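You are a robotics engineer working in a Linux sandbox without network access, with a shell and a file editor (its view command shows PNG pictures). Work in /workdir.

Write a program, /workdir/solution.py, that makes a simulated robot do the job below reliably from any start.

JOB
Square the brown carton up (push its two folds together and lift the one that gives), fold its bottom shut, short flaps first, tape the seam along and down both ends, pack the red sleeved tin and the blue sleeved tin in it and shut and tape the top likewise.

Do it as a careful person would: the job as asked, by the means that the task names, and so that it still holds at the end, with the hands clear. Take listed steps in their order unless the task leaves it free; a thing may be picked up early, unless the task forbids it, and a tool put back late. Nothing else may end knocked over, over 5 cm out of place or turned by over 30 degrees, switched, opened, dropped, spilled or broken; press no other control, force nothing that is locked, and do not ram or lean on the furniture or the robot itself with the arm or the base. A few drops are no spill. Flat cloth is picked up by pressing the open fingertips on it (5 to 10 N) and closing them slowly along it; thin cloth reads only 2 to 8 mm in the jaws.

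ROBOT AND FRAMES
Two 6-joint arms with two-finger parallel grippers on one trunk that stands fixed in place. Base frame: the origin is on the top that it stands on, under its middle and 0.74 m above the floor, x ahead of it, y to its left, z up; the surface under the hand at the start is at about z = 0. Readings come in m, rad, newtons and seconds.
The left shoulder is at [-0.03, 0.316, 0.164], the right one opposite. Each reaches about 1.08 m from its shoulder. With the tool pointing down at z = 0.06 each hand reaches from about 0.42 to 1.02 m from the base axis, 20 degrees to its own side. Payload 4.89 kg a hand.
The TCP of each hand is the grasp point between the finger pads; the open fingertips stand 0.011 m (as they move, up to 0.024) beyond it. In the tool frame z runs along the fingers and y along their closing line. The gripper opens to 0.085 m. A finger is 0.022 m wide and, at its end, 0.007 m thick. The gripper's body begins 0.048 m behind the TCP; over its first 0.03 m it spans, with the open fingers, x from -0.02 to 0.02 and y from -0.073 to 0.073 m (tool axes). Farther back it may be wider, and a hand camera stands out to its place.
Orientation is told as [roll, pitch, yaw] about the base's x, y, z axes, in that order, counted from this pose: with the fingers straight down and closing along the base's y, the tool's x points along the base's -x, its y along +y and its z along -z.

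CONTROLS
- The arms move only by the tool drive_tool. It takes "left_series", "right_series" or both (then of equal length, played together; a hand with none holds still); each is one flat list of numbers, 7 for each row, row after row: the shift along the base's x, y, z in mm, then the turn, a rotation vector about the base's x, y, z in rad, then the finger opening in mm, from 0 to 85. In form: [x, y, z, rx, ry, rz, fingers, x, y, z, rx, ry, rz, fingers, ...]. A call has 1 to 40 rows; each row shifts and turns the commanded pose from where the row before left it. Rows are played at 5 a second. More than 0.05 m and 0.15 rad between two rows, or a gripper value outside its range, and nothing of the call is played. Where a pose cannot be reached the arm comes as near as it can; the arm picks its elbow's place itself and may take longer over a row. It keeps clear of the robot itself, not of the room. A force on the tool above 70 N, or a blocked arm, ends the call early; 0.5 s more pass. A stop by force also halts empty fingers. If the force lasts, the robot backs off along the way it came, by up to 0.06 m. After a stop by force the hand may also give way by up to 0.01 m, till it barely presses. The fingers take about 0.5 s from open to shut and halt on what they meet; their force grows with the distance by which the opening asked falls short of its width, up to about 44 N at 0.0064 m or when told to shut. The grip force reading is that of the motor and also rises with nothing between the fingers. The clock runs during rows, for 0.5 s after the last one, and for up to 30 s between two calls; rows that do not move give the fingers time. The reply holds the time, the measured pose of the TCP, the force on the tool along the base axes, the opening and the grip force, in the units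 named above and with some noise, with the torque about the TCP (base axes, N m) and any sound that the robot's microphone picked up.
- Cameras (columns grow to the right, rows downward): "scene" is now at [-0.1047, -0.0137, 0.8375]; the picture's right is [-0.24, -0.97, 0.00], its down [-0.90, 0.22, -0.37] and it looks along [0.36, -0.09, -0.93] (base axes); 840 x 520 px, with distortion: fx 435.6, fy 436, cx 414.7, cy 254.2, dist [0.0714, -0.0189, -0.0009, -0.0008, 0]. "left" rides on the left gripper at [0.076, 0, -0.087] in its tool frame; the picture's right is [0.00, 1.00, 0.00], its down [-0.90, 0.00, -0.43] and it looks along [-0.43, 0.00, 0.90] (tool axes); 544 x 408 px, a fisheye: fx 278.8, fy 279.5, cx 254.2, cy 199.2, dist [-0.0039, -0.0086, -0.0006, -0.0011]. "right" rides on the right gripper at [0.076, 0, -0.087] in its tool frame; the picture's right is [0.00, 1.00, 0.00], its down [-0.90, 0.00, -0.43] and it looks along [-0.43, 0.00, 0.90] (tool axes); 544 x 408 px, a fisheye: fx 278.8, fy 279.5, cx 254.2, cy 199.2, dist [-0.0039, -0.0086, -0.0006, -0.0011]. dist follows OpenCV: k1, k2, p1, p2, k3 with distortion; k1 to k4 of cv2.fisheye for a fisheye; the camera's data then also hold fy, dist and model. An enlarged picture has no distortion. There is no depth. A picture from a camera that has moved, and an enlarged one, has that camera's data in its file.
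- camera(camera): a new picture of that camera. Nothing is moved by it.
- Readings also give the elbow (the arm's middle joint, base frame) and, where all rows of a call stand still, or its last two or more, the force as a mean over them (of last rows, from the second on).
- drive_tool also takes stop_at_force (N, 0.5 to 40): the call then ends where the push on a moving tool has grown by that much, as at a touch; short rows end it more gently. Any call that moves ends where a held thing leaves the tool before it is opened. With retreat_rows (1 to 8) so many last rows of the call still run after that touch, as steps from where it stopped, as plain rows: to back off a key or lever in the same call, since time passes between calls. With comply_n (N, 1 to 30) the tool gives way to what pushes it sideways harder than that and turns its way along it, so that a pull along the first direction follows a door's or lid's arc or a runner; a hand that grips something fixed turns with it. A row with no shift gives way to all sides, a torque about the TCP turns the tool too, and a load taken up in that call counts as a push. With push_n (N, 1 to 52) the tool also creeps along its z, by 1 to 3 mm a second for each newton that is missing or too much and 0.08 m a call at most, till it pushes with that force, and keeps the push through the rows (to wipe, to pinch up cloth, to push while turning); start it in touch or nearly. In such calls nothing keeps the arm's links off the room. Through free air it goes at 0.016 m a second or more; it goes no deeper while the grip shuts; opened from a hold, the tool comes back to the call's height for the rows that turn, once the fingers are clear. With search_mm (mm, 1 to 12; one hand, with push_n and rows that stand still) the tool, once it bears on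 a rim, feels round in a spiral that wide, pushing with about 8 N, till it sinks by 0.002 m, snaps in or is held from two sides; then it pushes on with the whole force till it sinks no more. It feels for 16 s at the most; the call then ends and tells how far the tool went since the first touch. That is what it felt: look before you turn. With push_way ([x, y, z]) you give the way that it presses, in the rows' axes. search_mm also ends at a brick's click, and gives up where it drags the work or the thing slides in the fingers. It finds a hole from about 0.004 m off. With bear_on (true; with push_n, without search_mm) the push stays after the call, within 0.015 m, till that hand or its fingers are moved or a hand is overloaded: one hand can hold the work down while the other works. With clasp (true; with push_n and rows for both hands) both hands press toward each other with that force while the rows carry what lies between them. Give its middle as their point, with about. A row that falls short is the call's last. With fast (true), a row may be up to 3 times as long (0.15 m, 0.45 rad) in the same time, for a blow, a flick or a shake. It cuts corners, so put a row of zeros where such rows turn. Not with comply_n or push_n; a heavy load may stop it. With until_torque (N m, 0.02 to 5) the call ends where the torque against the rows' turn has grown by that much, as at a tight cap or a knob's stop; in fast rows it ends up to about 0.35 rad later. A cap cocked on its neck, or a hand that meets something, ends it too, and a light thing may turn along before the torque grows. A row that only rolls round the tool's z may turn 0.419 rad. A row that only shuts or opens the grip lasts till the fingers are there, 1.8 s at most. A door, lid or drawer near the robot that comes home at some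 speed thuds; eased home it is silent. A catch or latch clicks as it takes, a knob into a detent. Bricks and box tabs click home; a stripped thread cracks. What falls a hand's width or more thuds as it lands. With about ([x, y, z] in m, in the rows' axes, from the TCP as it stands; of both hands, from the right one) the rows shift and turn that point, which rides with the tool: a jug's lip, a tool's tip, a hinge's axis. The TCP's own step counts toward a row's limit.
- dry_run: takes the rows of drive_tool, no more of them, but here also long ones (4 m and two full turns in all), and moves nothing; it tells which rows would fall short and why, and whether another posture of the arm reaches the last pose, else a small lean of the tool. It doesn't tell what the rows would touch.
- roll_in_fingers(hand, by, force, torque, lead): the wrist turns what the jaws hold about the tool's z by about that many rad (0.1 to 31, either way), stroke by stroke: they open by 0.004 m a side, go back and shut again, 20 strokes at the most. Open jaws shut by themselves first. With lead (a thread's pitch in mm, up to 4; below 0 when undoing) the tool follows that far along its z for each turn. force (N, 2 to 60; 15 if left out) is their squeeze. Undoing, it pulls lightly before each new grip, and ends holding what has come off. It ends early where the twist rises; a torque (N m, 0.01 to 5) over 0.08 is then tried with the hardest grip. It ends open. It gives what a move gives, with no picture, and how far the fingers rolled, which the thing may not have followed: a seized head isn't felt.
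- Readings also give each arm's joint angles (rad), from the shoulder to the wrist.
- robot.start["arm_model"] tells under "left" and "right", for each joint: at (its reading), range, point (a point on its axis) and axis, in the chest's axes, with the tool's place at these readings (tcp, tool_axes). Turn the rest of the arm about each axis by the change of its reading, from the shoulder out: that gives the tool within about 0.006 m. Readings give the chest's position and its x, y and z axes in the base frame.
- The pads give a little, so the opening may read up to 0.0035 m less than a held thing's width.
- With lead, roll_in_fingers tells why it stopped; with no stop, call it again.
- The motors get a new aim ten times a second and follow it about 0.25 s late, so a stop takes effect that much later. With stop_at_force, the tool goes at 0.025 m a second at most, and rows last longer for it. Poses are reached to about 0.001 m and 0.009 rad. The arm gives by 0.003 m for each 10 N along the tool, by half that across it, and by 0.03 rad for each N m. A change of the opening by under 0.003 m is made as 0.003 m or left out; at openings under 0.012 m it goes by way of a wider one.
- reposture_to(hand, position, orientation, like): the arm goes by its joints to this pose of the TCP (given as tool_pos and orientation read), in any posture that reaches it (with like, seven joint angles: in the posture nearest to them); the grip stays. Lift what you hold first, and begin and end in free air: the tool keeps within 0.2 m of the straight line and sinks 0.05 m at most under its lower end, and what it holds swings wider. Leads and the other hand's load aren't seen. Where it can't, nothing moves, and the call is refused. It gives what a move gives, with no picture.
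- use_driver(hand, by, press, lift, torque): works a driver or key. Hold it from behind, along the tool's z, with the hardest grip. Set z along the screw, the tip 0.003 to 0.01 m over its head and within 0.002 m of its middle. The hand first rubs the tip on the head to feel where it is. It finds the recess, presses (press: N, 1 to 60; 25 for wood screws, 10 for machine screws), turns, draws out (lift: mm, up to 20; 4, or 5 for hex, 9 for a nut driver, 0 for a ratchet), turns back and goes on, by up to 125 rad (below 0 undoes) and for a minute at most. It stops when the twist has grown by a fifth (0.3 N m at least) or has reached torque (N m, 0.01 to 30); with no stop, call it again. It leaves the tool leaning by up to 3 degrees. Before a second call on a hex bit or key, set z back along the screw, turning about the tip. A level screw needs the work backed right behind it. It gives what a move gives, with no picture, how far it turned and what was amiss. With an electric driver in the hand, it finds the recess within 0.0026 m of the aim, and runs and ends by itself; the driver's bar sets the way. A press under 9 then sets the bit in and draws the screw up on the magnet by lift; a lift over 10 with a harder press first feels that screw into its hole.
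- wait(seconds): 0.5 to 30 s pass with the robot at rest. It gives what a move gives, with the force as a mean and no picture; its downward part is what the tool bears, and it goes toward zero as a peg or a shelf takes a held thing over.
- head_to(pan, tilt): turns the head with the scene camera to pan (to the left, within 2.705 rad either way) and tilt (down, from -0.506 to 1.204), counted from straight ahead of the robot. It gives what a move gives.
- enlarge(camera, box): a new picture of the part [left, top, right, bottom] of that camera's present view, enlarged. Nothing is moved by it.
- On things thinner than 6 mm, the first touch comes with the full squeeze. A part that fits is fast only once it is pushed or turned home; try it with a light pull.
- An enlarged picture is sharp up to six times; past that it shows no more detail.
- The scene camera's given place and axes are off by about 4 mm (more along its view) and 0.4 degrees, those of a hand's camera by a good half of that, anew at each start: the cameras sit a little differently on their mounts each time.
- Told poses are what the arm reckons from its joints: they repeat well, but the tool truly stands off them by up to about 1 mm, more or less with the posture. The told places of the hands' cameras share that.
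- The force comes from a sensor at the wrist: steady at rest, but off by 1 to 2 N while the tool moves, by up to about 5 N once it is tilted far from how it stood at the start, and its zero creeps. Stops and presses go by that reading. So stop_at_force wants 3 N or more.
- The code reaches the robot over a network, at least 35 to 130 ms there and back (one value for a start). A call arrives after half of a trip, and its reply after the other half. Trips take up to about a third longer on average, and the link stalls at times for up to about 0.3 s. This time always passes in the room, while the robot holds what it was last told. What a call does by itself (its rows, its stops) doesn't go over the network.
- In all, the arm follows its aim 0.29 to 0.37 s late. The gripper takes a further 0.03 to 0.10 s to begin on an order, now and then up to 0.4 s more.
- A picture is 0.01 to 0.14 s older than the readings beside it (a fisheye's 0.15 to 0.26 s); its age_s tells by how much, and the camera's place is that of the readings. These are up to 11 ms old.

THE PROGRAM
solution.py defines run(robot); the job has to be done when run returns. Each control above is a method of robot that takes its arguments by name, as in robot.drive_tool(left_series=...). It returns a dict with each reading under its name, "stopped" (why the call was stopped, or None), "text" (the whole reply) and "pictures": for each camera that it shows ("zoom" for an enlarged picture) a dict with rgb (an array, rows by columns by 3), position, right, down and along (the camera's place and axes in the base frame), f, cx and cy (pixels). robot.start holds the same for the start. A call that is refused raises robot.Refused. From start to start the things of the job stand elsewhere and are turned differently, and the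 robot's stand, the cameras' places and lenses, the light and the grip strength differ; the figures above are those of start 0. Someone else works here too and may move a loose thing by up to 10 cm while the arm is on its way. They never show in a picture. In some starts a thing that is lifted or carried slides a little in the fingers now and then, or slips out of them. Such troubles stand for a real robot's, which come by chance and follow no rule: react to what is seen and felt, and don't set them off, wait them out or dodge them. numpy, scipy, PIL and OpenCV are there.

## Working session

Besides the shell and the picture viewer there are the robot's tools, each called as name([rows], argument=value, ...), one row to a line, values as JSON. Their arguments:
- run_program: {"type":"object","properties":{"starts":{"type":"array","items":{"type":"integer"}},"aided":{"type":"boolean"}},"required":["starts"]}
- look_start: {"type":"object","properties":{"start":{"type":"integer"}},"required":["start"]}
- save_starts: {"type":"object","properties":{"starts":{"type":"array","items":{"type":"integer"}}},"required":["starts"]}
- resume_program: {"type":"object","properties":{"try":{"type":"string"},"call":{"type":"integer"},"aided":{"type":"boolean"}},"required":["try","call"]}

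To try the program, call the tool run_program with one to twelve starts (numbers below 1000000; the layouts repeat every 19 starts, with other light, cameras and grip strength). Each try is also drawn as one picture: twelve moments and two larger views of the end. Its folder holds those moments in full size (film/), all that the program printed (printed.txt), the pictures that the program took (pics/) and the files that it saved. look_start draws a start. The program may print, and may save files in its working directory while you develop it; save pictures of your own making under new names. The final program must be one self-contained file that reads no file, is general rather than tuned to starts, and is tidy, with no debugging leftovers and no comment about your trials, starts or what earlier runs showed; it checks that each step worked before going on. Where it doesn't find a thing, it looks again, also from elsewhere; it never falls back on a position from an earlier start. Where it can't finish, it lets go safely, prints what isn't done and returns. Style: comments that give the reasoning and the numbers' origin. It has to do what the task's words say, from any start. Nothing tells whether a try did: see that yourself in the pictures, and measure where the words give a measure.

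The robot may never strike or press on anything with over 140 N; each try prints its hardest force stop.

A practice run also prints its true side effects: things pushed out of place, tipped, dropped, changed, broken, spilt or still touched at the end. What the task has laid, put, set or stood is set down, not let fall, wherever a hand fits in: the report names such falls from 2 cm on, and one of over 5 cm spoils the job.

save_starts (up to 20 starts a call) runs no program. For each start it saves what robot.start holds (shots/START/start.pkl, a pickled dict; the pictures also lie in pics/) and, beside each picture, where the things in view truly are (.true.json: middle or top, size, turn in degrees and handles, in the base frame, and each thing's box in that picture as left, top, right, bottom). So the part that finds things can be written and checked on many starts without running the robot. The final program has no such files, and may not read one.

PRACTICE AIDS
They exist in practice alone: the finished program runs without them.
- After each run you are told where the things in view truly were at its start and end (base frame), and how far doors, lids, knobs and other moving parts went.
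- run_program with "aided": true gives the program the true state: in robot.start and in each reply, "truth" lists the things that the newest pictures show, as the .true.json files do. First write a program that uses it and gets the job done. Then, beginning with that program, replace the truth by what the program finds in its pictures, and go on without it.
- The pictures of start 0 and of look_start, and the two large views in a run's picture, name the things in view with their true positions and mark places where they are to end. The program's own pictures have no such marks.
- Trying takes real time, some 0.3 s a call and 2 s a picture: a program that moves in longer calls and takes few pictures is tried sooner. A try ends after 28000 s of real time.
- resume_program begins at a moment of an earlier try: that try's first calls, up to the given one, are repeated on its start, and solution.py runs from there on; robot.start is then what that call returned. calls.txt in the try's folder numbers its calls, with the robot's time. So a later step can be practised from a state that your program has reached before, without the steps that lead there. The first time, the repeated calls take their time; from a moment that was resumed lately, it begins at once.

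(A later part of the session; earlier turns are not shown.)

```bash
cd /workdir && grep -E '^(23[4-9]|240) ' -A1 runs/075_start119/log.txt | cut -c1-260 | head -20; grep -E '^(STEP|  )' runs/075_start119/log.txt | grep -vE 'roller|  find (gun|red|blue|carton)|rooms|find_box|again' | sed -n '/STEP 6/,/STEP 7/p' | cut -c1-200; for r in runs/075*; do echo $r $(grep sites $r/log.txt); grep -E 'GUN IN HAND' $r/log.txt | cut -c1-80 | head -2;  done
```

```text
234 hand_picture:1200/wait:530 t=702 |l p[218,-175,322] F[-0.4,-1.2,-4.0] M[0.14,-0.14,0.14] w21.8 |r p[397,-37,198] F[-4.4,-3.7,17.6] M[0.14,-0.45,-0.22] w66.3
235 grip_on_gun:1263/hand_picture:1204 t=702 camera left
  !!TROUBLE ('the gun does not show in the fingers',) tape:2270 grip_on_gun:1267
236 open:1938/grip:527 t=706 |r p[397,-37,202] F[-3.6,-3.1,8.1] M[0.29,-0.5,-0.08] w82.7
237 notice_move:1879/glance:1170 t=706 camera scene
  find_box (341 -97 -155.7) up-1 [66, 66, 54, 51] a89 err(-17 -32 -14.7) 0.35
238 let_go:1903/withdraw:557 t=710 |l p[218,-175,322] F[-0.4,-1.0,-4.2] M[0.09,-0.15,0.12] w21.8 |r p[436,-24,243] F[-2.5,-2.6,1.7] M[0.35,-0.48,-0.13] w82.7 REACH pproached as far as the arm can: row 6 (row 6: the arm would meet the other arm; short by 0.013 
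  !!TROUBLE ('the right arm fell short',) let_go:1903 withdraw:557 drive:517
239 travel:587/fold_back:613 t=714 |r p[290,-385,503] F[-0.8,1.5,2.6] M[-0.01,0.05,-0.06] w82.7
240 put:1949/travel:592 t=718 |l p[218,-235,82] F[0.3,0.0,-6.0] M[0.01,-0.07,0.01] w21.8
241 put:1950/lower:544 t=721 |l p[218,-234,33] F[-0.3,-1.0,-1.6] M[-0.21,-0.04,0.01] w21.8
STEP 6 tape the bottom real 802
  !!TROUBLE ('no free way',) fetch_gun:2003 move_gun:1980 sliding:1609 floor_way:1600 find_path:217
  BOX (339 -75 -136.5) up-1 [66, 66, 54, 54] a89 err(-1 -3 0.5) bb=53 rb=88 rw=88
  !!TROUBLE ('the gun has slid in the fingers',) tape:2273
  BOX (361 -69 -140.9) up-1 [66, 66, 54, 54] a89 err(-0 -3 1.1) bb=53 rb=89
  BOX (333 -75 -136.1) up-1 [66, 66, 54, 54] a89 err(-2 -4 -0.1) bb=53 rb=89 rw=88
  !!TROUBLE ('the gun does not show in the fingers',) tape:2270 grip_on_gun:1267
  BOX (354 -70 -141.2) up-1 [66, 66, 54, 51] a89 err(-2 -3 -0.2) bb=53 rb=89
  !!TROUBLE ('the gun does not show in the fingers',) tape:2270 grip_on_gun:1267
  !!TROUBLE ('the right arm fell short',) let_go:1903 withdraw:557 drive:517
  BOX (371 -60 -145.0) up-1 [66, 66, 54, 51] a89 err(-2 -2 0.0) bb=53 rb=89
  BOX (334 -74 -135.1) up-1 [66, 66, 54, 48] a89 err(-3 -2 -0.1) bb=51 rb=89 rw=88
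  !!TROUBLE ('the gun does not show in the fingers',) tape:2270 grip_on_gun:1267
  BOX (355 -67 -140.9) up-1 [66, 66, 54, 51] a89 err(-2 -2 0.1) bb=53 rb=89
  !!TROUBLE ('the gun has slid in the fingers',) tape:2273
  !!TROUBLE ('the right arm fell short',) let_go:1903 withdraw:557 drive:517
  BOX (375 -59 -143.9) up-1 [66, 66, 54, 51] a89 err(-1 -3 0.1) bb=53 rb=89
  BOX (334 -75 -135.2) up-1 [66, 66, 54, 48] a89 err(-2 -3 -0.2) bb=51 rb=89 rw=88
  BOX (334 -74 -135.2) up-1 [66, 66, 54, 48] a89 err(-2 -2 -0.2) bb=51 rb=89 rw=88
  BOX (334 -75 -135.2) up-1 [66, 66, 90, 90] a89 err(-2 -4 -0.2) bb=90 rb=90 rw=88
  TAPE (-1, 0) True
  TAPE (1,) True
STEP 7 turn the box over real 1688
runs/075_start118 sites W (335 -74 45.0) T (306 -80 5.0) 1 S (330 -100 -90.0) (330 -100 -90.0)
  GUN IN HAND roller off [  0.4054   0.     -22.3343] pitch 5.0
  GUN IN HAND roller off [ 3.4826 -0.     -9.3643] pitch -0.3
runs/075_start119 sites W (335 -74 45.0) T (330 -80 25.0) 1 S (275 -80 -83.0) (275 -80 -83.0)
  GUN IN HAND roller off [-7.214   0.     50.3537] pitch -15.9
  GUN IN HAND roller off [-7.334  0.    53.878] pitch -16.9
runs/075_start120 sites W (320 -116 55.0) T (330 -120 25.0) 1 S (297 -114 -86.0) (297 -114 -86.0)
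  GUN IN HAND roller off [-1.2574  0.     -0.3399] pitch 0.9
  GUN IN HAND roller off [-0.3448  0.     -2.8694] pitch 1.5
runs/075_start134 sites W (290 -4 45.0) T (290 -4 45.0) 1 S (303 140 -100.0) (289 61 -100.0)
  GUN IN HAND roller off [0.7002 0.     3.6703] pitch -1.3
  GUN IN HAND roller off [ 0.0448 -0.      5.2973] pitch -1.7
runs/075_start138 sites W (335 -74 45.0) T (282 -80 25.0) 1 S (275 -80 -83.0) (275 -80 -83.0)
  GUN IN HAND roller off [  8.8729  -0.     -10.8807] pitch 0.9
runs/075_start139 sites W (320 -116 55.0) T (330 -120 25.0) 1 S (297 -120 -86.0) (297 -120 -86.0)
runs/075_start140 sites W (335 -74 45.0) T (330 -80 25.0) 1 S (330 -100 -90.0) (330 -100 -90.0)
  GUN IN HAND roller off [ 1.93    0.     -7.3034] pitch 0.9
  GUN IN HAND roller off [  3.8458   0.     -16.7832] pitch 3.3
runs/075_start141 sites W (335 -74 45.0) T (330 -80 25.0) 1 S (330 -100 -90.0) (330 -100 -90.0)
  GUN IN HAND roller off [-1.8217  0.     -7.7865] pitch 1.6
  GUN IN HAND roller off [  2.0567   0.     -14.8609] pitch 3.8
runs/075_start147 sites W (305 -18 45.0) T (234 -80 25.0) 1 S (262 -20 -83.0) (267 -60 -83.0)
runs/075_start151 sites W (290 -4 45.0) T (282 -40 25.0) 1 S (235 -40 -76.0) (244 -79 -76.0)
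  GUN IN HAND roller off [-0.9455  0.     -9.3358] pitch 4.0
  GUN IN HAND roller off [ -3.7255  -0.     -12.0783] pitch 7.1
runs/075_start152 sites W (305 -18 45.0) T (306 -40 25.0) 1 S (289 -40 -83.0) (289 -40 -83.0)
  GUN IN HAND roller off [  1.8119   0.     -11.0955] pitch 3.2
  GUN IN HAND roller off [  2.2887   0.     -13.8643] pitch 4.6
runs/075_start158 sites W (320 -116 55.0) T (330 -120 25.0) 1 S (297 -114 -86.0) (297 -114 -86.0)
  GUN IN HAND roller off [ 1.918  -0.     -6.5501] pitch 1.9
  GUN IN HAND roller off [ 1.9231  0.     -5.3148] pitch 1.4
```

```bash
cd /workdir && awk '/STEP 6/{f=1} f' runs/075_start119/log.txt | grep -E '^[0-9]' | sed -n '14,40p' | cut -c1-170; sed -n '/def grip_on_gun/,/return/p' src/d_see.py;  grep -n 'hand_picture.*camera left' runs/075_start119/log.txt | tail -14 | cut -c1-70
```

```text
154 box:1279/close_up:1197 t=462 enlarge scene
155 begin:598/travel:592 t=472 |l p[250,-273,90] F[0.4,0.7,-1.6] M[0.07,0.17,0.08] w49.5
156 hand_picture:1200/wait:530 t=473 |l p[250,-273,90] F[0.3,0.6,-1.3] M[0.08,0.14,0.05] w49.5 |r p[290,-385,502] F[-0.1,1.8,2.5] M[-0.05,0.11,-0.15] w50.3
157 loose_thing:1257/hand_picture:1204 t=473 camera left
158 tape:2239/pick:1922 t=474 |l p[237,-257,67] F[0.2,0.2,-1.6] M[0.13,0.13,0.03] w49.5
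159 tape:2239/pick:1923 t=477 |l p[214,-231,32] F[0.2,0.3,-1.4] M[0.1,0.13,0.05] w49.5
160 pick:1924/grip:527 t=478 |l p[214,-231,32] F[0.7,0.0,-1.3] M[0.21,0.09,0.03] w21.8
161 tape:2240/lift:1933 t=480 |l p[214,-231,82] F[0.0,0.0,-5.8] M[-0.01,-0.11,-0.03] w21.8
162 travel:587/fold_back:613 t=489 |l p[349,306,585] F[0.5,-0.4,-3.7] M[0.23,0.04,0.05] w21.8
163 travel:587/fold_back:613 t=491 |l p[290,386,502] F[0.7,0.0,-4.2] M[0.2,0.05,0.02] w21.8
164 begin:598/travel:592 t=497 |r p[378,-40,270] F[-1.4,-2.4,1.7] M[0.29,-0.37,-0.16] w65.5
165 notice_move:1879/glance:1170 t=497 camera scene
166 tape:2268/hold_down:2263 t=503 |r p[379,-40,199] F[-2.6,-1.4,11.6] M[0.2,-0.42,-0.26] w65.9
167 hold_down:2264/press:538 t=505 |r p[380,-39,199] F[-0.7,-0.3,16.9] M[0.32,-0.43,-0.18] w65.1
168 tape:2269/travel:592 t=510 |l p[213,-190,322] F[-0.2,-0.8,-3.7] M[0.13,-0.1,0.09] w21.8
169 hand_picture:1200/wait:530 t=511 |l p[213,-190,322] F[-0.4,-0.8,-3.8] M[0.12,-0.12,0.11] w21.8 |r p[380,-39,199] F[-0.5,-0.4,17.0] M[0.3,-0.39,-0.14] w65.1
170 grip_on_gun:1263/hand_picture:1204 t=511 camera left
171 open:1938/grip:527 t=519 |r p[381,-39,203] F[-2.5,-2.9,7.5] M[0.32,-0.45,-0.22] w81.5
172 notice_move:1879/glance:1170 t=519 camera scene
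173 let_go:1903/withdraw:557 t=524 |l p[213,-190,322] F[-0.3,-1.0,-3.8] M[0.14,-0.12,0.12] w21.8 |r p[429,-33,255] F[-2.0,-2.3,1.8] M[0.28,-0.42,-0.16] w81.5
174 travel:587/fold_back:613 t=531 |r p[290,-384,503] F[-0.7,2.1,3.2] M[-0.04,0.1,-0.12] w81.5
175 put:1949/travel:592 t=537 |l p[213,-231,84] F[0.2,0.3,-5.3] M[-0.11,-0.15,0.0] w21.8
176 put:1950/lower:544 t=540 |l p[213,-229,36] F[-0.7,1.4,1.8] M[0.0,-0.16,0.0] w21.8
177 open:1938/grip:527 t=542 |l p[213,-229,36] F[-0.1,0.3,-1.0] M[0.04,0.04,0.0] w50.3
178 put:1951/leave:1944 t=543 |l p[238,-257,104] F[-0.1,0.2,-1.6] M[0.07,0.08,-0.01] w50.3
179 clear_view:1160/fold_back:613 t=550 |l p[289,385,503] F[0.8,-0.4,-0.2] M[0.14,0.01,0.06] w50.3
180 look:1174/glance:1170 t=550 camera scene
    def grip_on_gun(self, arm, grip):
        """The tool's pose in the frame of the gun that it holds, which may have pivoted and slid between the pads."""
        picture, pads = self.hand_picture(arm), pose(arm.tool[:3, 3], axes(arm.tool[:3, 1], arm.tool[:3, 0]))
        near, far = (OUTLINES["gun"].refine(picture, arm.tool @ inverse(grip), 0.003, reach, pads) for reach in ((0.003, 4), (0.024, 16)))
        gun, score = far if far[1] > near[1] + 0.04 else near
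        if score < FOUND:
            raise Trouble("the gun does not show in the fingers")
        return inverse(gun) @ arm.tool
363:273 grip_on_gun:1263/hand_picture:1204 t=803 camera left
383:288 loose_thing:1257/hand_picture:1204 t=846 camera left
399:302 grip_on_gun:1263/hand_picture:1204 t=881 camera left
450:339 loose_thing:1257/hand_picture:1204 t=975 camera left
465:351 grip_on_gun:1263/hand_picture:1204 t=1017 camera left
532:398 look_at_box:1873/hand_picture:1204 t=1137 camera left
608:454 loose_thing:1257/hand_picture:1204 t=1297 camera left
623:467 tins_in:1288/hand_picture:1204 t=1331 camera left
644:480 loose_thing:1257/hand_picture:1204 t=1367 camera left
667:492 loose_thing:1257/hand_picture:1204 t=1387 camera left
681:505 tins_in:1288/hand_picture:1204 t=1427 camera left
779:578 loose_thing:1257/hand_picture:1204 t=1630 camera left
795:592 grip_on_gun:1263/hand_picture:1204 t=1664 camera left
870:648 look_at_box:1873/hand_picture:1204 t=1789 camera left
```

```bash
cd /workdir && python dev/pics.py 075_start119 3 540 170 235 273 302 351 592
```

```text
(no output)
```

View /workdir/v/a.png

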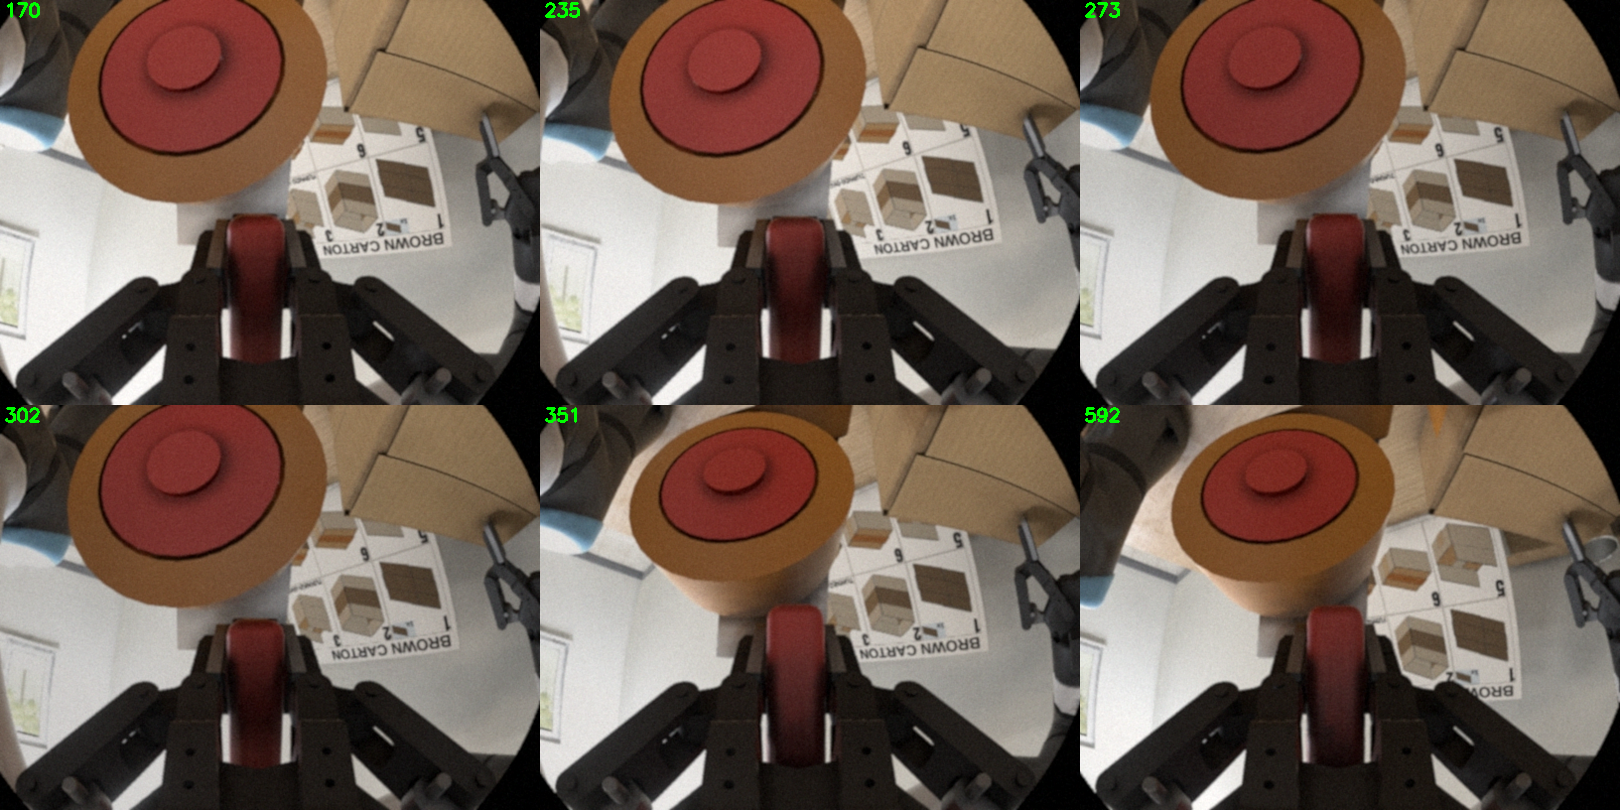

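```bash
cd /workdir && cat /tmp/q7.py; sed -n '162,163p' runs/075_start119/calls.txt | cut -c1-300; grep -E '^(34[0-9]|350) ' runs/075_start119/log.txt | cut -c1-150
```

```text
import sys; sys.path.insert(0,'/workdir/dev')
from see import *
def twist(arm,poses):
    P=np.array(poses); c=P[:,:3,:3]@arm.load[:,:3].mean(0); return 5*np.cross(c,-S.Z).__mul__(P[:,:3,1]).sum(-1)
for r in sorted(glob.glob('runs/074*')+glob.glob('runs/073*')):
    L=open(r+'/log.txt').read().split('\n')
    try: j=job_at(r[5:],7)
    except Exception: continue
    box=j.box; box=S.Box(box.frame,(),(65,65,52,52)); j.set_box(box); j.forget('gun')
    k=[int(l.split()[0]) for l in L if re.match(r'\d+ tape:\d+/lift',l)][0]
    k2=[int(l.split()[0]) for l in L if re.match(r'\d+ tape:\d+/travel',l)][0]
    out=[]
    for call,goal in (k,0),(k2-1,1):
        a=job_at(r[5:],6,call); a.cell.blocks=j.cell.blocks; arm=a.left; arm.load=S.load_of('gun',S.TAPING_GRIP); a.cell.drive=lambda p: out.append(twist(arm,p[arm]))
        try:
            if goal: a.cell.travel(arm,box.ground()@S.gun_pose(-0.156,box.top()-0.05,5)@S.TAPING_GRIP,0,a.right)
            else: a.cell.fold_back(arm)
        except S.Trouble as e: print(e)
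    g=[l for l in L if 'TROUBLE' in l and 'gun' in l.split(')')[0]]
    print(r[5:],['n%d %.2f %.2f (%.2f)'%(len(t),t.min(),t.max(),t[0]) for t in out],len(g))
162 489.2 s drive_tool
163 490.6 s drive_tool
340 tape:2239/pick:1922 t=976 |l p[240,-258,67] F[0.4,-0.3,-1.4] M[0.17,0.15,0.0] w49.9
341 tape:2239/pick:1923 t=979 |l p[217,-231,32] F[0.6,-0.2,-1.4] M[0.16,0.18,0.03] w49.9
342 pick:1924/grip:527 t=981 |l p[217,-231,32] F[0.1,-0.1,-1.3] M[-0.04,0.08,0.06] w21.8
343 tape:2240/lift:1933 t=982 |l p[217,-231,81] F[0.4,0.1,-6.0] M[-0.01,-0.07,0.01] w21.8
344 travel:587/fold_back:613 t=997 |l p[290,386,503] F[1.0,-0.4,-4.1] M[0.21,0.13,0.04] w21.8
345 begin:598/travel:592 t=1003 |r p[372,-39,269] F[-1.5,-3.2,2.0] M[0.39,-0.39,-0.22] w65.5
346 notice_move:1879/glance:1170 t=1003 camera scene
347 tape:2268/hold_down:2263 t=1009 |r p[373,-38,200] F[-1.2,-2.6,10.9] M[0.28,-0.44,-0.22] w65.9
348 hold_down:2264/press:538 t=1011 |r p[374,-38,199] F[-1.5,-2.0,16.7] M[0.17,-0.4,-0.16] w65.9
349 tape:2269/travel:592 t=1016 |l p[210,-192,322] F[-0.2,-1.0,-3.6] M[0.23,-0.04,0.09] w21.8
350 hand_picture:1200/wait:530 t=1017 |l p[210,-192,322] F[-0.2,-0.7,-3.4] M[0.22,-0.03,0.08] w21.8 |r p[374,-38,199] F[-0.9,-2.4,14.9] M[0.13,-0.41,-
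```

```bash
cd /workdir && cat > /tmp/q12.py <<'E'
import sys; sys.path.insert(0,'/workdir/dev')
from see import *
r='075_start119'
for call in 161,343:
    a=job_at(r,6,call); arm=a.left; a.forget('gun'); arm.load=S.load_of('gun',S.TAPING_GRIP); arm.upright=S.TAPING_GRIP[2,:3]
    out=[]; a.cell.drive=lambda p: out.append(np.array(p[arm]))
    print(arm.joints)
    a.cell.fold_back(arm); P=out[0]; G=P@S.inverse(S.TAPING_GRIP)
    for k in range(0,len(P),2):
        L=S.apply(P[k],arm.load[:,:3]); rm={n:round(1000*min((S.block_distance(L,*b)-arm.load[:,3]).min() for b in bl)) for n,bl in a.cell.blocks.items() if bl}
        n=min(rm,key=rm.get)
        print(k,np.round(P[k,:3,3]*1000),'up',np.round(G[k,2,:3],2),'nose',np.round(S.apply(G[k],S.ROLLER)*1000),n,rm[n],arm.solve(P[k])[0].round(2))
    break
E
OMP_NUM_THREADS=1 python /tmp/q12.py
```

```text
[1.08  0.981 0.785 1.011 1.417 0.162]
0 [ 239. -256.   69.] up [-0.1  -0.04  0.99] nose [128. -98.  48.] box 54 [1.07 1.01 0.74 1.1  1.43 0.25]
2 [ 291. -305.   50.] up [-0.3  -0.08  0.95] nose [ 165. -170.   -8.] mounts 28 [1.05 1.06 0.66 1.27 1.45 0.42]
4 [ 308. -321.   46.] up [-0.37 -0.09  0.93] nose [ 179. -196.  -24.] mounts 32 [1.04 1.08 0.64 1.33 1.46 0.48]
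6 [ 338. -335.  115.] up [-0.47  0.02  0.89] nose [ 213. -219.   23.] mounts 61 [1.01 1.   0.62 1.37 1.44 0.42]
8 [ 364. -341.  187.] up [-0.56  0.1   0.82] nose [ 247. -237.   74.] box 56 [0.98 0.92 0.61 1.41 1.41 0.37]
10 [ 388. -341.  262.] up [-0.65  0.18  0.74] nose [ 279. -251.  129.] box 48 [0.95 0.84 0.6  1.45 1.39 0.31]
12 [ 407. -335.  339.] up [-0.74  0.24  0.63] nose [ 310. -260.  189.] box 40 [0.92 0.76 0.58 1.49 1.36 0.25]
14 [ 421. -322.  418.] up [-0.81  0.28  0.51] nose [ 339. -264.  252.] box 80 [0.88 0.68 0.57 1.54 1.33 0.2 ]
16 [ 429. -302.  496.] up [-0.88  0.29  0.38] nose [ 365. -262.  318.] box 124 [0.85 0.61 0.56 1.58 1.31 0.14]
18 [ 431. -277.  575.] up [-0.93  0.29  0.24] nose [ 386. -255.  388.] box 181 [0.82 0.53 0.54 1.62 1.28 0.08]
20 [ 426. -246.  652.] up [-0.96  0.26  0.1 ] nose [ 402. -243.  460.] bench 204 [0.79 0.45 0.53 1.66 1.26 0.03]
22 [ 413. -211.  726.] up [-0.98  0.21 -0.05] nose [ 412. -225.  533.] bench 223 [ 0.76  0.37  0.52  1.7   1.23 -0.03]
24 [ 392. -171.  797.] up [-0.97  0.14 -0.18] nose [ 415. -202.  608.] bench 236 [ 0.73  0.29  0.5   1.74  1.2  -0.09]
26 [ 378. -150.  831.] up [-0.96  0.1  -0.25] nose [ 414. -189.  645.] bench 237 [ 0.71  0.25  0.5   1.76  1.19 -0.12]
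28 [407. -79. 808.] up [-0.98  0.15 -0.16] nose [ 431. -103.  617.] bench 217 [0.63 0.11 0.67 1.74 1.31 0.  ]
30 [421.  -4. 778.] up [-0.98  0.18 -0.08] nose [434. -17. 585.] bench 210 [ 0.56 -0.02  0.85  1.72  1.42  0.12]
32 [423.  73. 742.] up [-0.98  0.19  0.  ] nose [424.  67. 548.] bench 210 [ 0.48 -0.15  1.03  1.7   1.54  0.23]
34 [413. 148. 700.] up [-0.98  0.18  0.06] nose [403. 146. 506.] bench 223 [ 0.4  -0.29  1.21  1.68  1.66  0.35]
36 [393. 216. 656.] up [-0.98  0.15  0.1 ] nose [376. 216. 463.] bench 242 [ 0.33 -0.41  1.38  1.66  1.76  0.46]
38 [366. 274. 611.] up [-0.99  0.12  0.12] nose [344. 276. 419.] bench 257 [ 0.26 -0.53  1.54  1.64  1.87  0.57]
40 [331. 334. 558.] up [-0.99  0.08  0.12] nose [304. 337. 366.] bench 282 [ 0.18 -0.67  1.72  1.62  1.98  0.68]
42 [290. 385. 503.] up [-1.    0.04  0.09] nose [262. 391. 311.] mounts 260 [ 0.1 -0.8  1.9  1.6  2.1  0.8]
```

```bash
cd /workdir && cat > /tmp/q8.py <<'E'
import sys; sys.path.insert(0,'/workdir/dev')
from see import *
from itertools import product
r0=S.reaching
def vert(place,grip): return [S.raised(place@grip,0.07),place@grip,S.raised(place@grip,0.05)] if grip is S.TAPING_GRIP else r0(place,grip)
for run in '075_start139','075_start138','075_start147':
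  j=job_at(run,6); P=j.plan; home=j.places['gun']; print(run,mm(j.box.ground()),mm(home))
  spots0=np.array([S.on_table(*s) for s in product(S.sweep(0.1,0.5,0.015),S.sweep(-0.62,-0.1,0.015),range(0,360,10))])
  room0=P.floor_room(spots0,S.GUN_BALLS,['gun']); spots0,room0=spots0[room0>0.004],room0[room0>0.004]
  for S.reaching in r0,vert:
    h=np.concatenate([P.handling(j.left,'gun',spots0[k:k+1000],S.TAPING_GRIP) for k in range(0,len(spots0),1000)]); ok=h>0.002; spots,room,h=spots0[ok],room0[ok],h[ok]
    el=j.left.solve(spots@S.reaching(np.eye(4),S.TAPING_GRIP)[0])[0][:,2]; h=np.minimum(h,0.102*el**2)
    R=np.array([j.cell.rate(j.right,[S.Move(S.reaching(home,g)+S.reaching(s,g)) for s in spots],0.05,work='gun') for g in S.GUN_GRIPS]); r=R.max(0)
    m=np.min([room,h,r],0); print(S.reaching.__name__,len(spots),(m>0.004).sum(),(m>0.01).sum())
    yaw=np.array([round(S.table_place(s)[2])%360 for s in spots])
    for y in sorted(set(yaw)):
        k=np.argmax(np.where(yaw==y,m,-1))
        if m[k]>0.003: print('   ',mm(spots[k]),np.round(np.array([room[k],h[k],r[k]])*1000),R[:,k].argmax(),(m[yaw==y]>0.004).sum())
E
OMP_NUM_THREADS=1 python /tmp/q8.py
```

```text
075_start139 (320 -120 52.3) (196 -612 26.0)
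reaching 14 0 0
vert 32 5 0
    (263 -338 180.0) [6. 9. 9.] 12 1
    (322 -457 -140.0) [ 7.  9. 35.] 10 4
075_start138 (329 -83 42.4) (232 -579 -6.1)
reaching 42 14 3
    (159 -159 100.0) [4. 5. 4.] 4 1
    (144 -159 110.0) [26.  6.  5.] 4 3
    (144 -189 120.0) [42. 12. 15.] 0 6
    (144 -189 130.0) [29. 11. 13.] 0 3
    (278 -278 -50.0) [28.  4.  9.] 3 1
vert 109 25 9
    (159 -219 100.0) [ 6.  3. 26.] 1 0
    (159 -204 110.0) [16. 17. 19.] 0 5
    (144 -189 120.0) [42. 14. 15.] 0 12
    (159 -204 130.0) [45. 12. 12.] 0 7
    (278 -278 -50.0) [28.  5.  9.] 3 1
075_start147 (303 -24 42.7) (219 -574 -12.0)
reaching 127 31 12
    (159 -174 110.0) [ 6. 11. 18.] 0 4
    (144 -174 120.0) [37. 19. 25.] 1 10
    (159 -189 130.0) [43. 19. 21.] 0 8
    (159 -189 140.0) [21. 15. 17.] 3 8
    (174 -204 150.0) [35. 10.  8.] 0 1
vert 194 53 27
    (159 -204 110.0) [ 9. 17. 27.] 3 4
    (159 -189 120.0) [27. 22. 24.] 0 18
    (174 -204 130.0) [44. 21. 21.] 1 18
    (159 -189 140.0) [21. 15. 17.] 3 12
    (174 -204 150.0) [35. 10.  8.] 0 1
```

```bash
cd /workdir && cat > /tmp/q13.py <<'E'
import sys; sys.path.insert(0,'/workdir/dev')
from see import *
from itertools import product
j=job_at('075_start139',6); P=j.plan; home=j.places['gun']
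print({n:[(np.round(f[:3,3],2).tolist(),np.round(h,2).tolist()) for f,h in b] for n,b in j.cell.blocks.items() if n in('bench','box')})
for x,y in (0.3,-0.35),(0.3,-0.42),(0.3,-0.5),(0.22,-0.3):
  for yaw in range(180,361,30):
    s=S.on_table(x,y,yaw); t=s@S.TAPING_GRIP; q,ok=j.left.solve(t)
    print(x,y,yaw,'floor %.0f'%(1000*P.floor_room([s],S.GUN_BALLS,['gun'])[0]),ok,q.round(2),why(j.cell,j.left,t,0.05,other=j.right.body(S.FOLDED_BACK,0.085,S.NO_LOAD)[0]) if ok else '')
E
OMP_NUM_THREADS=1 python /tmp/q13.py | cut -c1-420
```

```text
{'bench': [([0.72, 0.0, 0.0], [0.1, 2.0, 2.0]), ([0.52, -0.41, 0.13], [0.01, 0.21, 0.15]), ([0.53, 0.4, 0.13], [0.01, 0.21, 0.15])], 'box': [([0.32, -0.12, 0.09], [0.1, 0.08, 0.09]), ([0.32, -0.12, 0.18], [0.1, 0.04, 0.05])]}
0.3 -0.35 180 floor -13 True [0.87 1.21 0.51 1.16 1.01 0.71] {'own': 94, 'clutter': ('block', 17), 'bench': ('w2', -21), 'box': ('fore', 30), 'arms': ('fingers', 'base', 225, 50)}
0.3 -0.35 210 floor -6 True [0.82 0.88 1.25 1.91 0.83 1.26] {'own': 116, 'clutter': ('block', 22), 'bench': ('w2', 11), 'box': ('links', -9), 'arms': ('camera', 'shoulder', 217, 50)}
0.3 -0.35 240 floor -9 True [0.84 0.76 1.66 2.71 0.85 2.  ] {'own': 120, 'box': ('w2', -68), 'arms': ('links', 'shoulder', 175, 50)}
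0.3 -0.35 270 floor -28 True [0.96 0.75 1.82 3.24 1.16 2.68] {'own': 76, 'box': ('w3', -69), 'arms': ('links', 'shoulder', 127, 50)}
0.3 -0.35 300 floor 35 True [ 1.15  0.78  1.78  3.33  1.64 -3.07] {'own': -2, 'box': ('w1', -42), 'arms': ('w3', 'shoulder', 62, 26)}
0.3 -0.35 330 floor 29 True [ 1.31  0.86  1.56  3.01  2.08 -2.52] {'own': 8, 'mounts': ('links', 24), 'box': ('w1', -54), 'arms': ('w2', 'shoulder', -35, -71)}
0.3 -0.35 360 floor -5 True [ 1.37  0.97  1.18  2.34  2.32 -1.84] {'own': -26, 'mounts': ('block', -7), 'box': ('fore', 19), 'arms': ('w2', 'shoulder', -73, -109)}
0.3 -0.42 180 floor -8 False [0.92 1.46 0.   0.93 0.99 0.76] 
0.3 -0.42 210 floor -6 True [0.88 1.02 0.97 1.84 0.82 1.34] {'own': 113, 'clutter': ('block', 24), 'bench': ('w2', 13), 'box': ('fore', 19), 'arms': ('fingers', 'base', 197, 50)}
0.3 -0.42 240 floor 29 True [0.91 0.88 1.43 2.65 0.87 2.08] {'own': 124, 'box': ('w2', -60), 'arms': ('links', 'base', 164, 50)}
0.3 -0.42 270 floor 27 True [1.02 0.85 1.6  3.14 1.2  2.73] {'own': 65, 'box': ('w1', -77), 'arms': ('links', 'base', 108, 50)}
0.3 -0.42 300 floor 57 True [ 1.2   0.88  1.55  3.19  1.67 -3.03] {'own': 4, 'box': ('w1', -82), 'arms': ('w2', 'shoulder', 32, -4)}
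0.3 -0.42 330 floor 7 True [ 1.33  0.98  1.29  2.86  2.1  -2.49] {'own': -18, 'mounts': ('block', -2), 'box': ('fore', -20), 'arms': ('w2', 'shoulder', -55, -91)}
0.3 -0.42 360 floor -3 True [ 1.39  1.15  0.82  2.14  2.32 -1.82] {'own': -56, 'mounts': ('block', -7), 'gun': ('links', 21), 'box': ('fore', 27), 'arms': ('w2', 'base', -74, -110)}
0.3 -0.5 180 floor -8 False [0.97 1.47 0.   0.97 0.96 0.81] 
0.3 -0.5 210 floor 10 True [0.94 1.26 0.5  1.66 0.81 1.42] {'own': 93, 'clutter': ('block', 27), 'bench': ('w1', -31), 'box': ('fore', -13), 'arms': ('fingers', 'base', 190, 50)}
0.3 -0.5 240 floor 72 True [0.97 1.03 1.12 2.55 0.89 2.16] {'own': 101, 'box': ('w2', -46), 'arms': ('links', 'base', 141, 50)}
0.3 -0.5 270 floor 82 True [1.08 0.98 1.31 3.   1.24 2.78] {'own': 56, 'box': ('w1', -78), 'arms': ('links', 'base', 88, 50)}
0.3 -0.5 300 floor 51 True [ 1.24  1.02  1.24  3.02  1.7  -3.  ] {'own': 8, 'box': ('w1', -60), 'arms': ('w2', 'shoulder', 12, -24)}
0.3 -0.5 330 floor 7 True [ 1.36  1.15  0.92  2.64  2.11 -2.47] {'own': -45, 'mounts': ('block', -2), 'gun': ('fingers', -1), 'box': ('fore', 7), 'arms': ('w2', 'shoulder', -53, -89)}
0.3 -0.5 360 floor -0 False [ 1.4   1.54  0.    1.7   2.33 -1.8 ] 
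0.22 -0.3 180 floor -5 True [0.91 0.93 1.05 1.45 0.99 0.74] {'own': 122, 'box': ('links', -30), 'arms': ('camera', 'shoulder', 156, 50)}
0.22 -0.3 210 floor -32 True [0.86 0.72 1.57 2.11 0.82 1.31] {'own': 114, 'box': ('w3', -51), 'arms': ('camera', 'shoulder', 139, 50)}
0.22 -0.3 240 floor -52 True [0.89 0.65 1.92 2.9  0.86 2.06] {'own': 123, 'box': ('w3', -79), 'arms': ('camera', 'shoulder', 112, 50)}
0.22 -0.3 270 floor -19 True [1.04 0.67 2.04 3.4  1.21 2.74] {'own': 48, 'box': ('w3', -42), 'arms': ('links', 'shoulder', 68, 47)}
0.22 -0.3 300 floor 25 True [ 1.26  0.71  1.97  3.43  1.71 -2.99] {'own': -7, 'box': ('links', 13), 'arms': ('w3', 'shoulder', 23, -13)}
0.22 -0.3 330 floor 21 True [ 1.42  0.77  1.74  3.05  2.14 -2.41] {'own': 23, 'mounts': ('links', -4), 'box': ('w1', 25), 'arms': ('w3', 'shoulder', -62, -98)}
0.22 -0.3 360 floor -1 True [ 1.47  0.86  1.38  2.34  2.33 -1.71] {'own': -1, 'mounts': ('links', -16), 'arms': ('w2', 'upper', -83, -119)}
```

```bash
cd /workdir && cat > /tmp/e76.py <<'E'
exec(open('/tmp/ed1.py').read())
sub('b_arm.py','''    *[(a, b, 0.03) for a in range(7, 12) for b in (3, 4)], (4, 0, 0.03), (4, 1, 0.03)))''',
'''    *[(a, b, {7: 0.046, LINKS: 0.056}.get(a, 0.03)) for a in range(7, 12) for b in (3, 4)], (4, 0, 0.03), (4, 1, 0.03)))''')
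sub('b_arm.py','''        self.upright = 0 * Z        # which way is up for that, in the tool frame
''','')
sub('b_arm.py','''        # The arm's own shape is known better than the room's, so a third of the room will do there.
        room = np.min([3 * own, limits, (post''','''        stretch = (1 - np.cos(joints[..., 2])) * UPPER_ARM * FOREARM / (UPPER_ARM + FOREARM)   # the reach that is left
        # The arm's own shape is known better than the room's, so a third of the room will do there.
        room = np.min([3 * own, limits, stretch, (post''')
sub('b_arm.py','''            # In a weak grip the gun swings round once it is 15 degrees past lying on edge; that counts as the margin.
            level = 0.044 + 0.1 * arm.shape(joints)[0][:, 2, :3] @ arm.upright
            return np.min([room, room_between(balls, other), reach - 0.05, level], 0)''',
'''            height = (balls[..., 2] - balls[..., 3]).min(-1) - 0.01   # a load may droop in the fingers
            return np.min([room, room_between(balls, other), reach - 0.05, height], 0)''')
cut('b_arm.py','''                # The hand is rolled so that its load''','''                arm.aim = arm.tool
                self.drive({arm: poses})''','''                poses = self.way_to(arm, FOLDED_BACK, arm.opening)
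''')
sub('e_job.py','''GUN_SPOTS = np.array([on_table(*spot) for spot in product(sweep(0.17, 0.44, 0.015), sweep(-0.52, -0.19, 0.015), range(110, 300, 10))])''',
'''GUN_SPOTS = np.array([on_table(*spot) for spot in product(sweep(0.13, 0.43, 0.015), sweep(-0.52, -0.16, 0.015), range(100, 320, 10))])''')
cut('e_job.py','def reaching(place, grip):','def gun_pose(','''def lined_up(tool, grip):
    """The tool before a grip. For taping the hand is at the end of its reach and leant far, so it comes straight down."""
    return raised(tool, APPROACH) if is_near(grip, TAPING_GRIP, 0.02, 15) else drawn_back(tool, APPROACH)


def reaching(place, grip):
    """The tool lined up before a grip, at it, and lifted."""
    return [lined_up(place @ grip, grip), place @ grip, raised(place @ grip, 0.05)]


''')
sub('e_job.py','''        cell.drive({arm: [above, drawn_back(tool, 0.05)]})''','''        cell.drive({arm: [above, blend(above, tool, 0.4)]})''')
sub('e_job.py','''        self.held[arm.side], arm.load, arm.upright = (name, grip, self.places[name]), load_of(name, grip), grip[2, :3]''',
'''        self.held[arm.side], arm.load = (name, grip, self.places[name]), load_of(name, grip)''')
sub('e_job.py','''        arm.load, arm.upright = NO_LOAD, 0 * Z''','''        arm.load = NO_LOAD''')
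sub('e_job.py','''    def leave(self, arm, name, place):
        """Let go of a thing that is on the table, and draw the hand back."""''','''    def leave(self, arm, name, place, grip):
        """Let go of a thing that is on the table, and take the hand off it."""''')
sub('e_job.py','''self.cell.drive({arm: [drawn_back(arm.aim, APPROACH)]}, 0.025)''','''self.cell.drive({arm: [lined_up(arm.aim, grip)]}, 0.025)''')
sub('e_job.py','''self.leave(arm, name, place)''','''self.leave(arm, name, place, grip)''')
sub('e_job.py','''self.leave(arm, "gun", spot)''','''self.leave(arm, "gun", spot, grip)''')
cut('e_job.py','''        cell.begin(ahead)
        self.check_in_place()
        hold_down(ahead)''','''        cell.drive({left: [tool(-wall - 0.015''','''        # The gun goes to the box by the shortest way. That arm then hides the box from the head, so the
        # presses that follow have to tell whether it is still there.
        cell.travel(left, tool(-wall - 0.04, top - LEG, START_TILT))
        grip = self.eyes.grip_on_gun(left, grip)
        self.held["left"] = "gun", grip, spot
        if not is_near(grip, TAPING_GRIP, 0.012, 10):   # farther, and the pads are no longer full on the handle
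            raise Trouble("the gun has slid in the fingers")
        _, ahead, behind = self.plan.taping(box, grip)
        cell.begin(ahead, staying=left)
        hold_down(ahead)
''')
sub('e_job.py','''        ahead = self.plan.taping(box)[1]
''','')
E
python /tmp/e76.py && sed -n '/^def is_near/,/^def /p;/^def apart/,/^def /p' src/a_geo.py
cat > /tmp/k2.py <<'E'
import sys; sys.path.insert(0,'/workdir/dev')
import kmock, numpy as np
S=kmock.S; w0=S.Cell.way_to; out=[]
def w(c,arm,goal,op):
    P=w0(c,arm,goal,op)
    if len(arm.load)>12:
        A=np.array(P); G=A@S.inverse(S.TAPING_GRIP); L=S.apply(A,arm.load[:,:3])
        out.append('%s n%d top%.2f low%.3f'%(arm.side[0],len(P),L[...,2].min(1).max(),(L[...,2]-arm.load[:,3]).min())+(' up%.2f'%G[:,2,2].min() if arm.side=='left' else ''))
    return P
S.Cell.way_to=w
for k in sys.argv[1:]: out.clear(); kmock.go(*map(int,k.split(':'))); print('    ',k,out,flush=True)
E
echo 6 5 14 0 13 18 | tr ' ' '\n' | OMP_NUM_THREADS=1 xargs -P2 -n1 python /tmp/k2.py 2>&1 | sed 's/np.float64//g' | cut -c1-420
```

```text
def apart(a, b):
    """Distance and angle (rad) between two poses."""
    return norm(b[:3, 3] - a[:3, 3]), norm(twist(a, b))


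def is_near(a, b, distance, angle):
def is_near(a, b, distance, angle):
    return (apart(a, b) < np.array([distance, np.radians(angle)])).all()


def blend(a, b, share):
6  FAIL survey: Trouble('no free way') [('fold_back', 608), ('way_to', 573), ('find_path', 217)] sim 1 cpu 4 n0     
     6 []
5  FAIL survey: Trouble('no free way') [('fold_back', 608), ('way_to', 573), ('find_path', 217)] sim 1 cpu 4 n0     
     5 []
14  FAIL survey: Trouble('no free way') [('fold_back', 608), ('way_to', 573), ('find_path', 217)] sim 2 cpu 4 n0     
     14 []
0  FAIL survey: Trouble('no free way') [('fold_back', 608), ('way_to', 573), ('find_path', 217)] sim 1 cpu 4 n0     
     0 []
13  FAIL survey: Trouble('no free way') [('fold_back', 608), ('way_to', 573), ('find_path', 217)] sim 1 cpu 4 n0     
     13 []
18  FAIL survey: Trouble('no free way') [('fold_back', 608), ('way_to', 573), ('find_path', 217)] sim 1 cpu 4 n0     
     18 []
```

```bash
cd /workdir && python - <<'E'
exec(open('/tmp/ed1.py').read())
sub('b_arm.py','''            height = (balls[..., 2] - balls[..., 3]).min(-1) - 0.01   # a load may droop in the fingers''',
'''            height = (balls[..., 2] - balls[..., 3])[:, BALL_COUNTS[0]:].min(-1) - 0.01   # a load may droop in the fingers''')
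E
echo 6 5 14 0 13 18 | tr ' ' '\n' | OMP_NUM_THREADS=1 xargs -P2 -n1 python /tmp/k2.py 2>&1 | sed 's/np.float64//g' | cut -c1-420
```

```text
5  FAIL tape the bottom: Trouble('the mishaps do not end') [('accomplish', 1830), ('attempt', 1841)] sim 423 cpu 63 n10   W[0.34,-0.07,45.0] S[0.28,-0.08,-83.0,-0.08] T[0.33,-0.08,25.0]+1 8s ['gunway0', 'no free way']  
     5 ['r n31 top0.36 low0.042', 'l n21 top0.13 low0.034 up0.00']
6  FAIL tape the bottom: Trouble('it did not work in 6 tries') [('accomplish', 1828)] sim 492 cpu 67 n15 {'tape': 6}  W[0.34,-0.12,55.0] S[0.3,-0.11,-86.0,-0.11] T[0.33,-0.12,25.0]+1 21s ['gunway32', 'no free way'] {'e the carton': 5} 
     6 ['l n2 top0.06 low0.042 up1.00', 'l n2 top0.06 low0.042 up1.00', 'l n2 top0.06 low0.042 up1.00', 'l n2 top0.06 low0.042 up1.00', 'l n2 top0.06 low0.042 up1.00', 'l n2 top0.06 low0.042 up1.00']
0  OK sim 862 cpu 43 n21   W[0.3,-0.02,45.0] S[0.28,-0.06,-83.0,-0.06] T[0.31,-0.04,25.0]+1 12s ['gunway0']  
     0 ['r n28 top0.29 low0.042', 'l n24 top0.29 low0.041 up-0.14', 'l n34 top0.43 low0.031 up0.06', 'l n34 top0.40 low0.029 up-0.04', 'l n42 top0.44 low0.042 up0.05', 'r n24 top0.06 low0.042']
14  OK sim 915 cpu 47 n23   W[0.3,-0.02,45.0] S[0.26,-0.02,-83.0,-0.06] T[0.23,-0.08,25.0]+1 14s ['gunway0', 'gunway24', 'gunway16']  
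     14 ['r n30 top0.35 low0.042', 'l n23 top0.21 low0.035 up-0.00', 'l n39 top0.52 low0.028 up0.06', 'r n27 top0.27 low0.042', 'l n28 top0.29 low0.045 up-0.51', 'l n30 top0.44 low0.042 up-0.19']
18  OK sim 912 cpu 39 n22   W[0.29,-0.0,45.0] S[0.23,-0.04,-76.0,-0.08] T[0.28,-0.04,25.0]+1 12s ['gunway0']  
     18 ['r n35 top0.41 low0.042', 'l n22 top0.29 low0.054 up-0.13', 'l n30 top0.20 low0.032 up0.11', 'l n46 top0.73 low0.045 up-0.41', 'l n38 top0.44 low0.042 up0.05', 'r n30 top0.13 low0.042']
13  OK sim 912 cpu 47 n23   W[0.3,-0.02,45.0] S[0.23,-0.04,-76.0,-0.08] T[0.26,-0.08,25.0]+1 12s ['gunway0', 'gunway16', 'gunway24']  
     13 ['r n34 top0.34 low0.042', 'l n23 top0.21 low0.035 up-0.00', 'l n39 top0.52 low0.028 up0.06', 'r n25 top0.14 low0.042', 'l n28 top0.29 low0.045 up-0.52', 'l n41 top0.60 low0.042 up-0.37']
```

```bash
cd /workdir && cat > /tmp/k3.py <<'E'
import sys; sys.path.insert(0,'/workdir/dev')
import kmock, numpy as np, traceback, pickle
from see import why
S=kmock.S; w0=S.Cell.way_to; n=[0]
def w(c,arm,goal,op):
    try: return w0(c,arm,goal,op)
    except S.Trouble as e:
        print(e,[f.name for f in traceback.extract_stack() if f.filename=='SRC'],arm.side,arm.joints.round(2),goal.round(2))
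        for q in arm.joints,goal: print('   ',arm.shape(q)[0][:3,3].round(3),why(c,arm,arm.shape(q)[0],max(op,arm.width),arm.load))
        pickle.dump((c.blocks,c.clutter,[(a.joints,a.width,a.load) for a in c.arms],arm.side,goal,op),open('/tmp/fail%s.pkl'%sys.argv[1],'wb'))
        sys.exit()
S.Cell.way_to=w
for k in sys.argv[1:]: kmock.go(*map(int,k.split(':')))
E
echo 6 5 | tr ' ' '\n' | OMP_NUM_THREADS=1 xargs -P2 -n1 python /tmp/k3.py 2>&1 | sed 's/np.float64//g' | cut -c1-420
```

```text
no free way ['accomplish', 'attempt', 'tape', 'put', 'travel'] left [-0.1  -0.05  2.16  2.25  0.51 -0.44] [ 1.18  1.07  0.6   0.91  1.6  -0.03]
    [0.524 0.119 0.285] {'own': 52, 'arms': ('shoulder', 'shoulder', 406, 50)}
    [ 0.194 -0.246  0.082] {'own': 26, 'box': ('load', 23), 'arms': ('load', 'shoulder', 39, 18)}
no free way ['accomplish', 'attempt', 'tape', 'travel'] left [1.05 1.17 0.41 0.85 1.33 0.26] [1.26 0.27 1.7  2.69 1.97 0.53]
    [ 0.24  -0.283  0.082] {'own': 17, 'mounts': ('load', 27), 'box': ('links', 17), 'arms': ('load', 'shoulder', 29, 9)}
    [ 0.234 -0.255  0.322] {'own': 73, 'arms': ('load', 'shoulder', 83, 50)}
```

```bash
cd /workdir && python - <<'E'
exec(open('/tmp/ed1.py').read())
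cut('a_geo.py','''    def is_free(a, b):''','''    raise Trouble("no free way")''','''    def free_share(a, b, margin=margin):
        points = np.linspace(a, b, int(length(b - a) / 0.05) + 2)
        ramp = np.minimum(ends[0] + 0.02 * length(points - start), ends[1] + 0.02 * length(points - goal))
        return np.cumprod(clearance(points) > np.minimum(margin, ramp - 0.002)).mean()

    def nearest(tree, point):
        return tree[length(np.array([branch[-1] for branch in tree]) - point).argmin()]

    def pruned(path):
        if len(path) < 3:
            return path
        far = next(k for k in range(len(path) - 1, 0, -1) if k == 1 or free_share(path[0], path[k]) == 1)
        return path[:1] + pruned(path[far:])

    def tightened(path):
        """The path with its corners cut wherever that leaves twice the margin."""
        for _ in range(60):
            (first, last), shares = np.divmod(np.sort(chance.uniform(0, len(path) - 1, 2)), 1)
            a, b = (path[int(k)] + (path[int(k) + 1] - path[int(k)]) * share for k, share in zip((first, last), shares))
            if first < last and free_share(a, b, 2 * margin) == 1:
                path = path[:int(first) + 1] + [a, b] + path[int(last) + 1:]
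        return pruned(path)

    if free_share(start, goal) == 1:
        return [start, goal]
    chance = np.random.default_rng(0)
    trees = [[start]], [[goal]]
    for count in range(3000):
        grown, other = trees[count % 2], trees[1 - count % 2]
        point = start + (goal - start) * chance.random() + chance.normal(0, spread * chance.random())
        branch = nearest(grown, point)
        step = (point - branch[-1]) * min(1, 0.7 / length(point - branch[-1]))
        step *= 0.7 * free_share(branch[-1], branch[-1] + step)   # stopping well short of what is in the way
        if length(step) > 0.05:
            grown.append(branch + [branch[-1] + step])
            rest = nearest(other, grown[-1][-1])
            if free_share(grown[-1][-1], rest[-1]) == 1:
                return tightened(pruned((grown[-1] + rest[::-1])[::-1 if count % 2 else 1]))
''')
E
cat > /tmp/k4.py <<'E'
import sys; sys.path.insert(0,'/workdir/dev')
from see import *
for k in sys.argv[1:]:
    blocks,clutter,arms,side,goal,op=pickle.load(open('/tmp/fail%s.pkl'%k,'rb'))
    c=job_at('075_start139',6).cell; c.blocks,c.clutter=blocks,clutter
    for a,(a.joints,a.width,a.load) in zip(c.arms,arms): a.tool=a.shape(a.joints)[0]
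    arm=getattr(c,side); rng=np.random.default_rng
    for seed in range(5):
        np.random.default_rng=lambda s: rng(seed); t=time.time()
        try:
            P=np.array(c.way_to(arm,goal,op)); G=P@S.inverse(S.TAPING_GRIP); L=S.apply(P,arm.load[:,:3])
            print(k,len(P),'top%.2f low%.3f up%.2f'%(L[...,2].min(1).max(),(L[...,2]-arm.load[:,3]).min(),G[:,2,2].min()),'%.1fs'%(time.time()-t))
        except S.Trouble as e: print(k,e,'%.1fs'%(time.time()-t))
    np.random.default_rng=rng
E
OMP_NUM_THREADS=1 python /tmp/k4.py 5 6
```

```text
5 31 top0.31 low0.042 up-0.01 0.7s
5 no free way 6.7s
5 29 top0.24 low0.030 up0.05 5.7s
5 31 top0.23 low0.036 up0.06 1.7s
5 35 top0.37 low0.034 up0.06 5.9s
6 21 top0.13 low0.031 up-0.00 2.5s
6 20 top0.20 low0.037 up-0.00 4.8s
6 25 top0.13 low0.032 up-0.00 4.3s
6 23 top0.13 low0.032 up-0.00 5.6s
6 no free way 6.3s
```

```bash
cd /workdir && python - <<'E'
exec(open('/tmp/ed1.py').read())
sub('a_geo.py','''    for count in range(3000):
''','''    for count, least in enumerate(np.linspace(margin, margin / 4, 3000)):
''')
sub('a_geo.py','free_share(branch[-1], branch[-1] + step) ','free_share(branch[-1], branch[-1] + step, least) ')
sub('a_geo.py','free_share(grown[-1][-1], rest[-1]) == 1','free_share(grown[-1][-1], rest[-1], least) == 1')
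sub('a_geo.py','def free_share(a, b, margin=margin):','def free_share(a, b, least=margin):')
sub('a_geo.py','np.minimum(margin, ramp - 0.002)','np.minimum(least, ramp - 0.002)')
sub('a_geo.py','''The path keeps `margin`, except near its ends,
    which may be tighter; `spread` is the scale of each coordinate.''','''The path keeps `margin`, except near its ends,
    which may be tighter, and less the longer the search takes; `spread` is the scale of each coordinate.''')
E
sed -i 's/range(5)/range(10)/' /tmp/k4.py; echo 5 6 | tr ' ' '\n' | OMP_NUM_THREADS=1 xargs -P2 -n1 python /tmp/k4.py | sort
```

```text
5 30 top0.30 low0.042 up0.06 1.7s
5 32 top0.28 low0.033 up0.05 2.5s
5 32 top0.37 low0.042 up0.04 0.6s
5 33 top0.27 low0.042 up0.07 1.3s
5 33 top0.29 low0.042 up0.05 0.8s
5 35 top0.28 low0.042 up0.13 5.2s
5 36 top0.34 low0.030 up-0.11 2.1s
5 36 top0.42 low0.036 up0.04 1.6s
5 39 top0.23 low0.042 up0.08 1.9s
5 39 top0.49 low0.030 up-0.06 0.8s
6 20 top0.18 low0.045 up-0.00 2.3s
6 26 top0.30 low0.033 up-0.05 1.0s
6 31 top0.33 low0.029 up-0.00 2.4s
6 33 top0.40 low0.044 up-0.30 3.4s
6 34 top0.27 low0.040 up-0.00 3.3s
6 39 top0.40 low0.026 up-0.17 5.1s
6 44 top0.36 low0.043 up-0.32 3.0s
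6 45 top0.13 low0.023 up-0.00 3.7s
6 45 top0.45 low0.026 up-0.00 1.8s
6 47 top0.60 low0.028 up-0.45 1.8s
```

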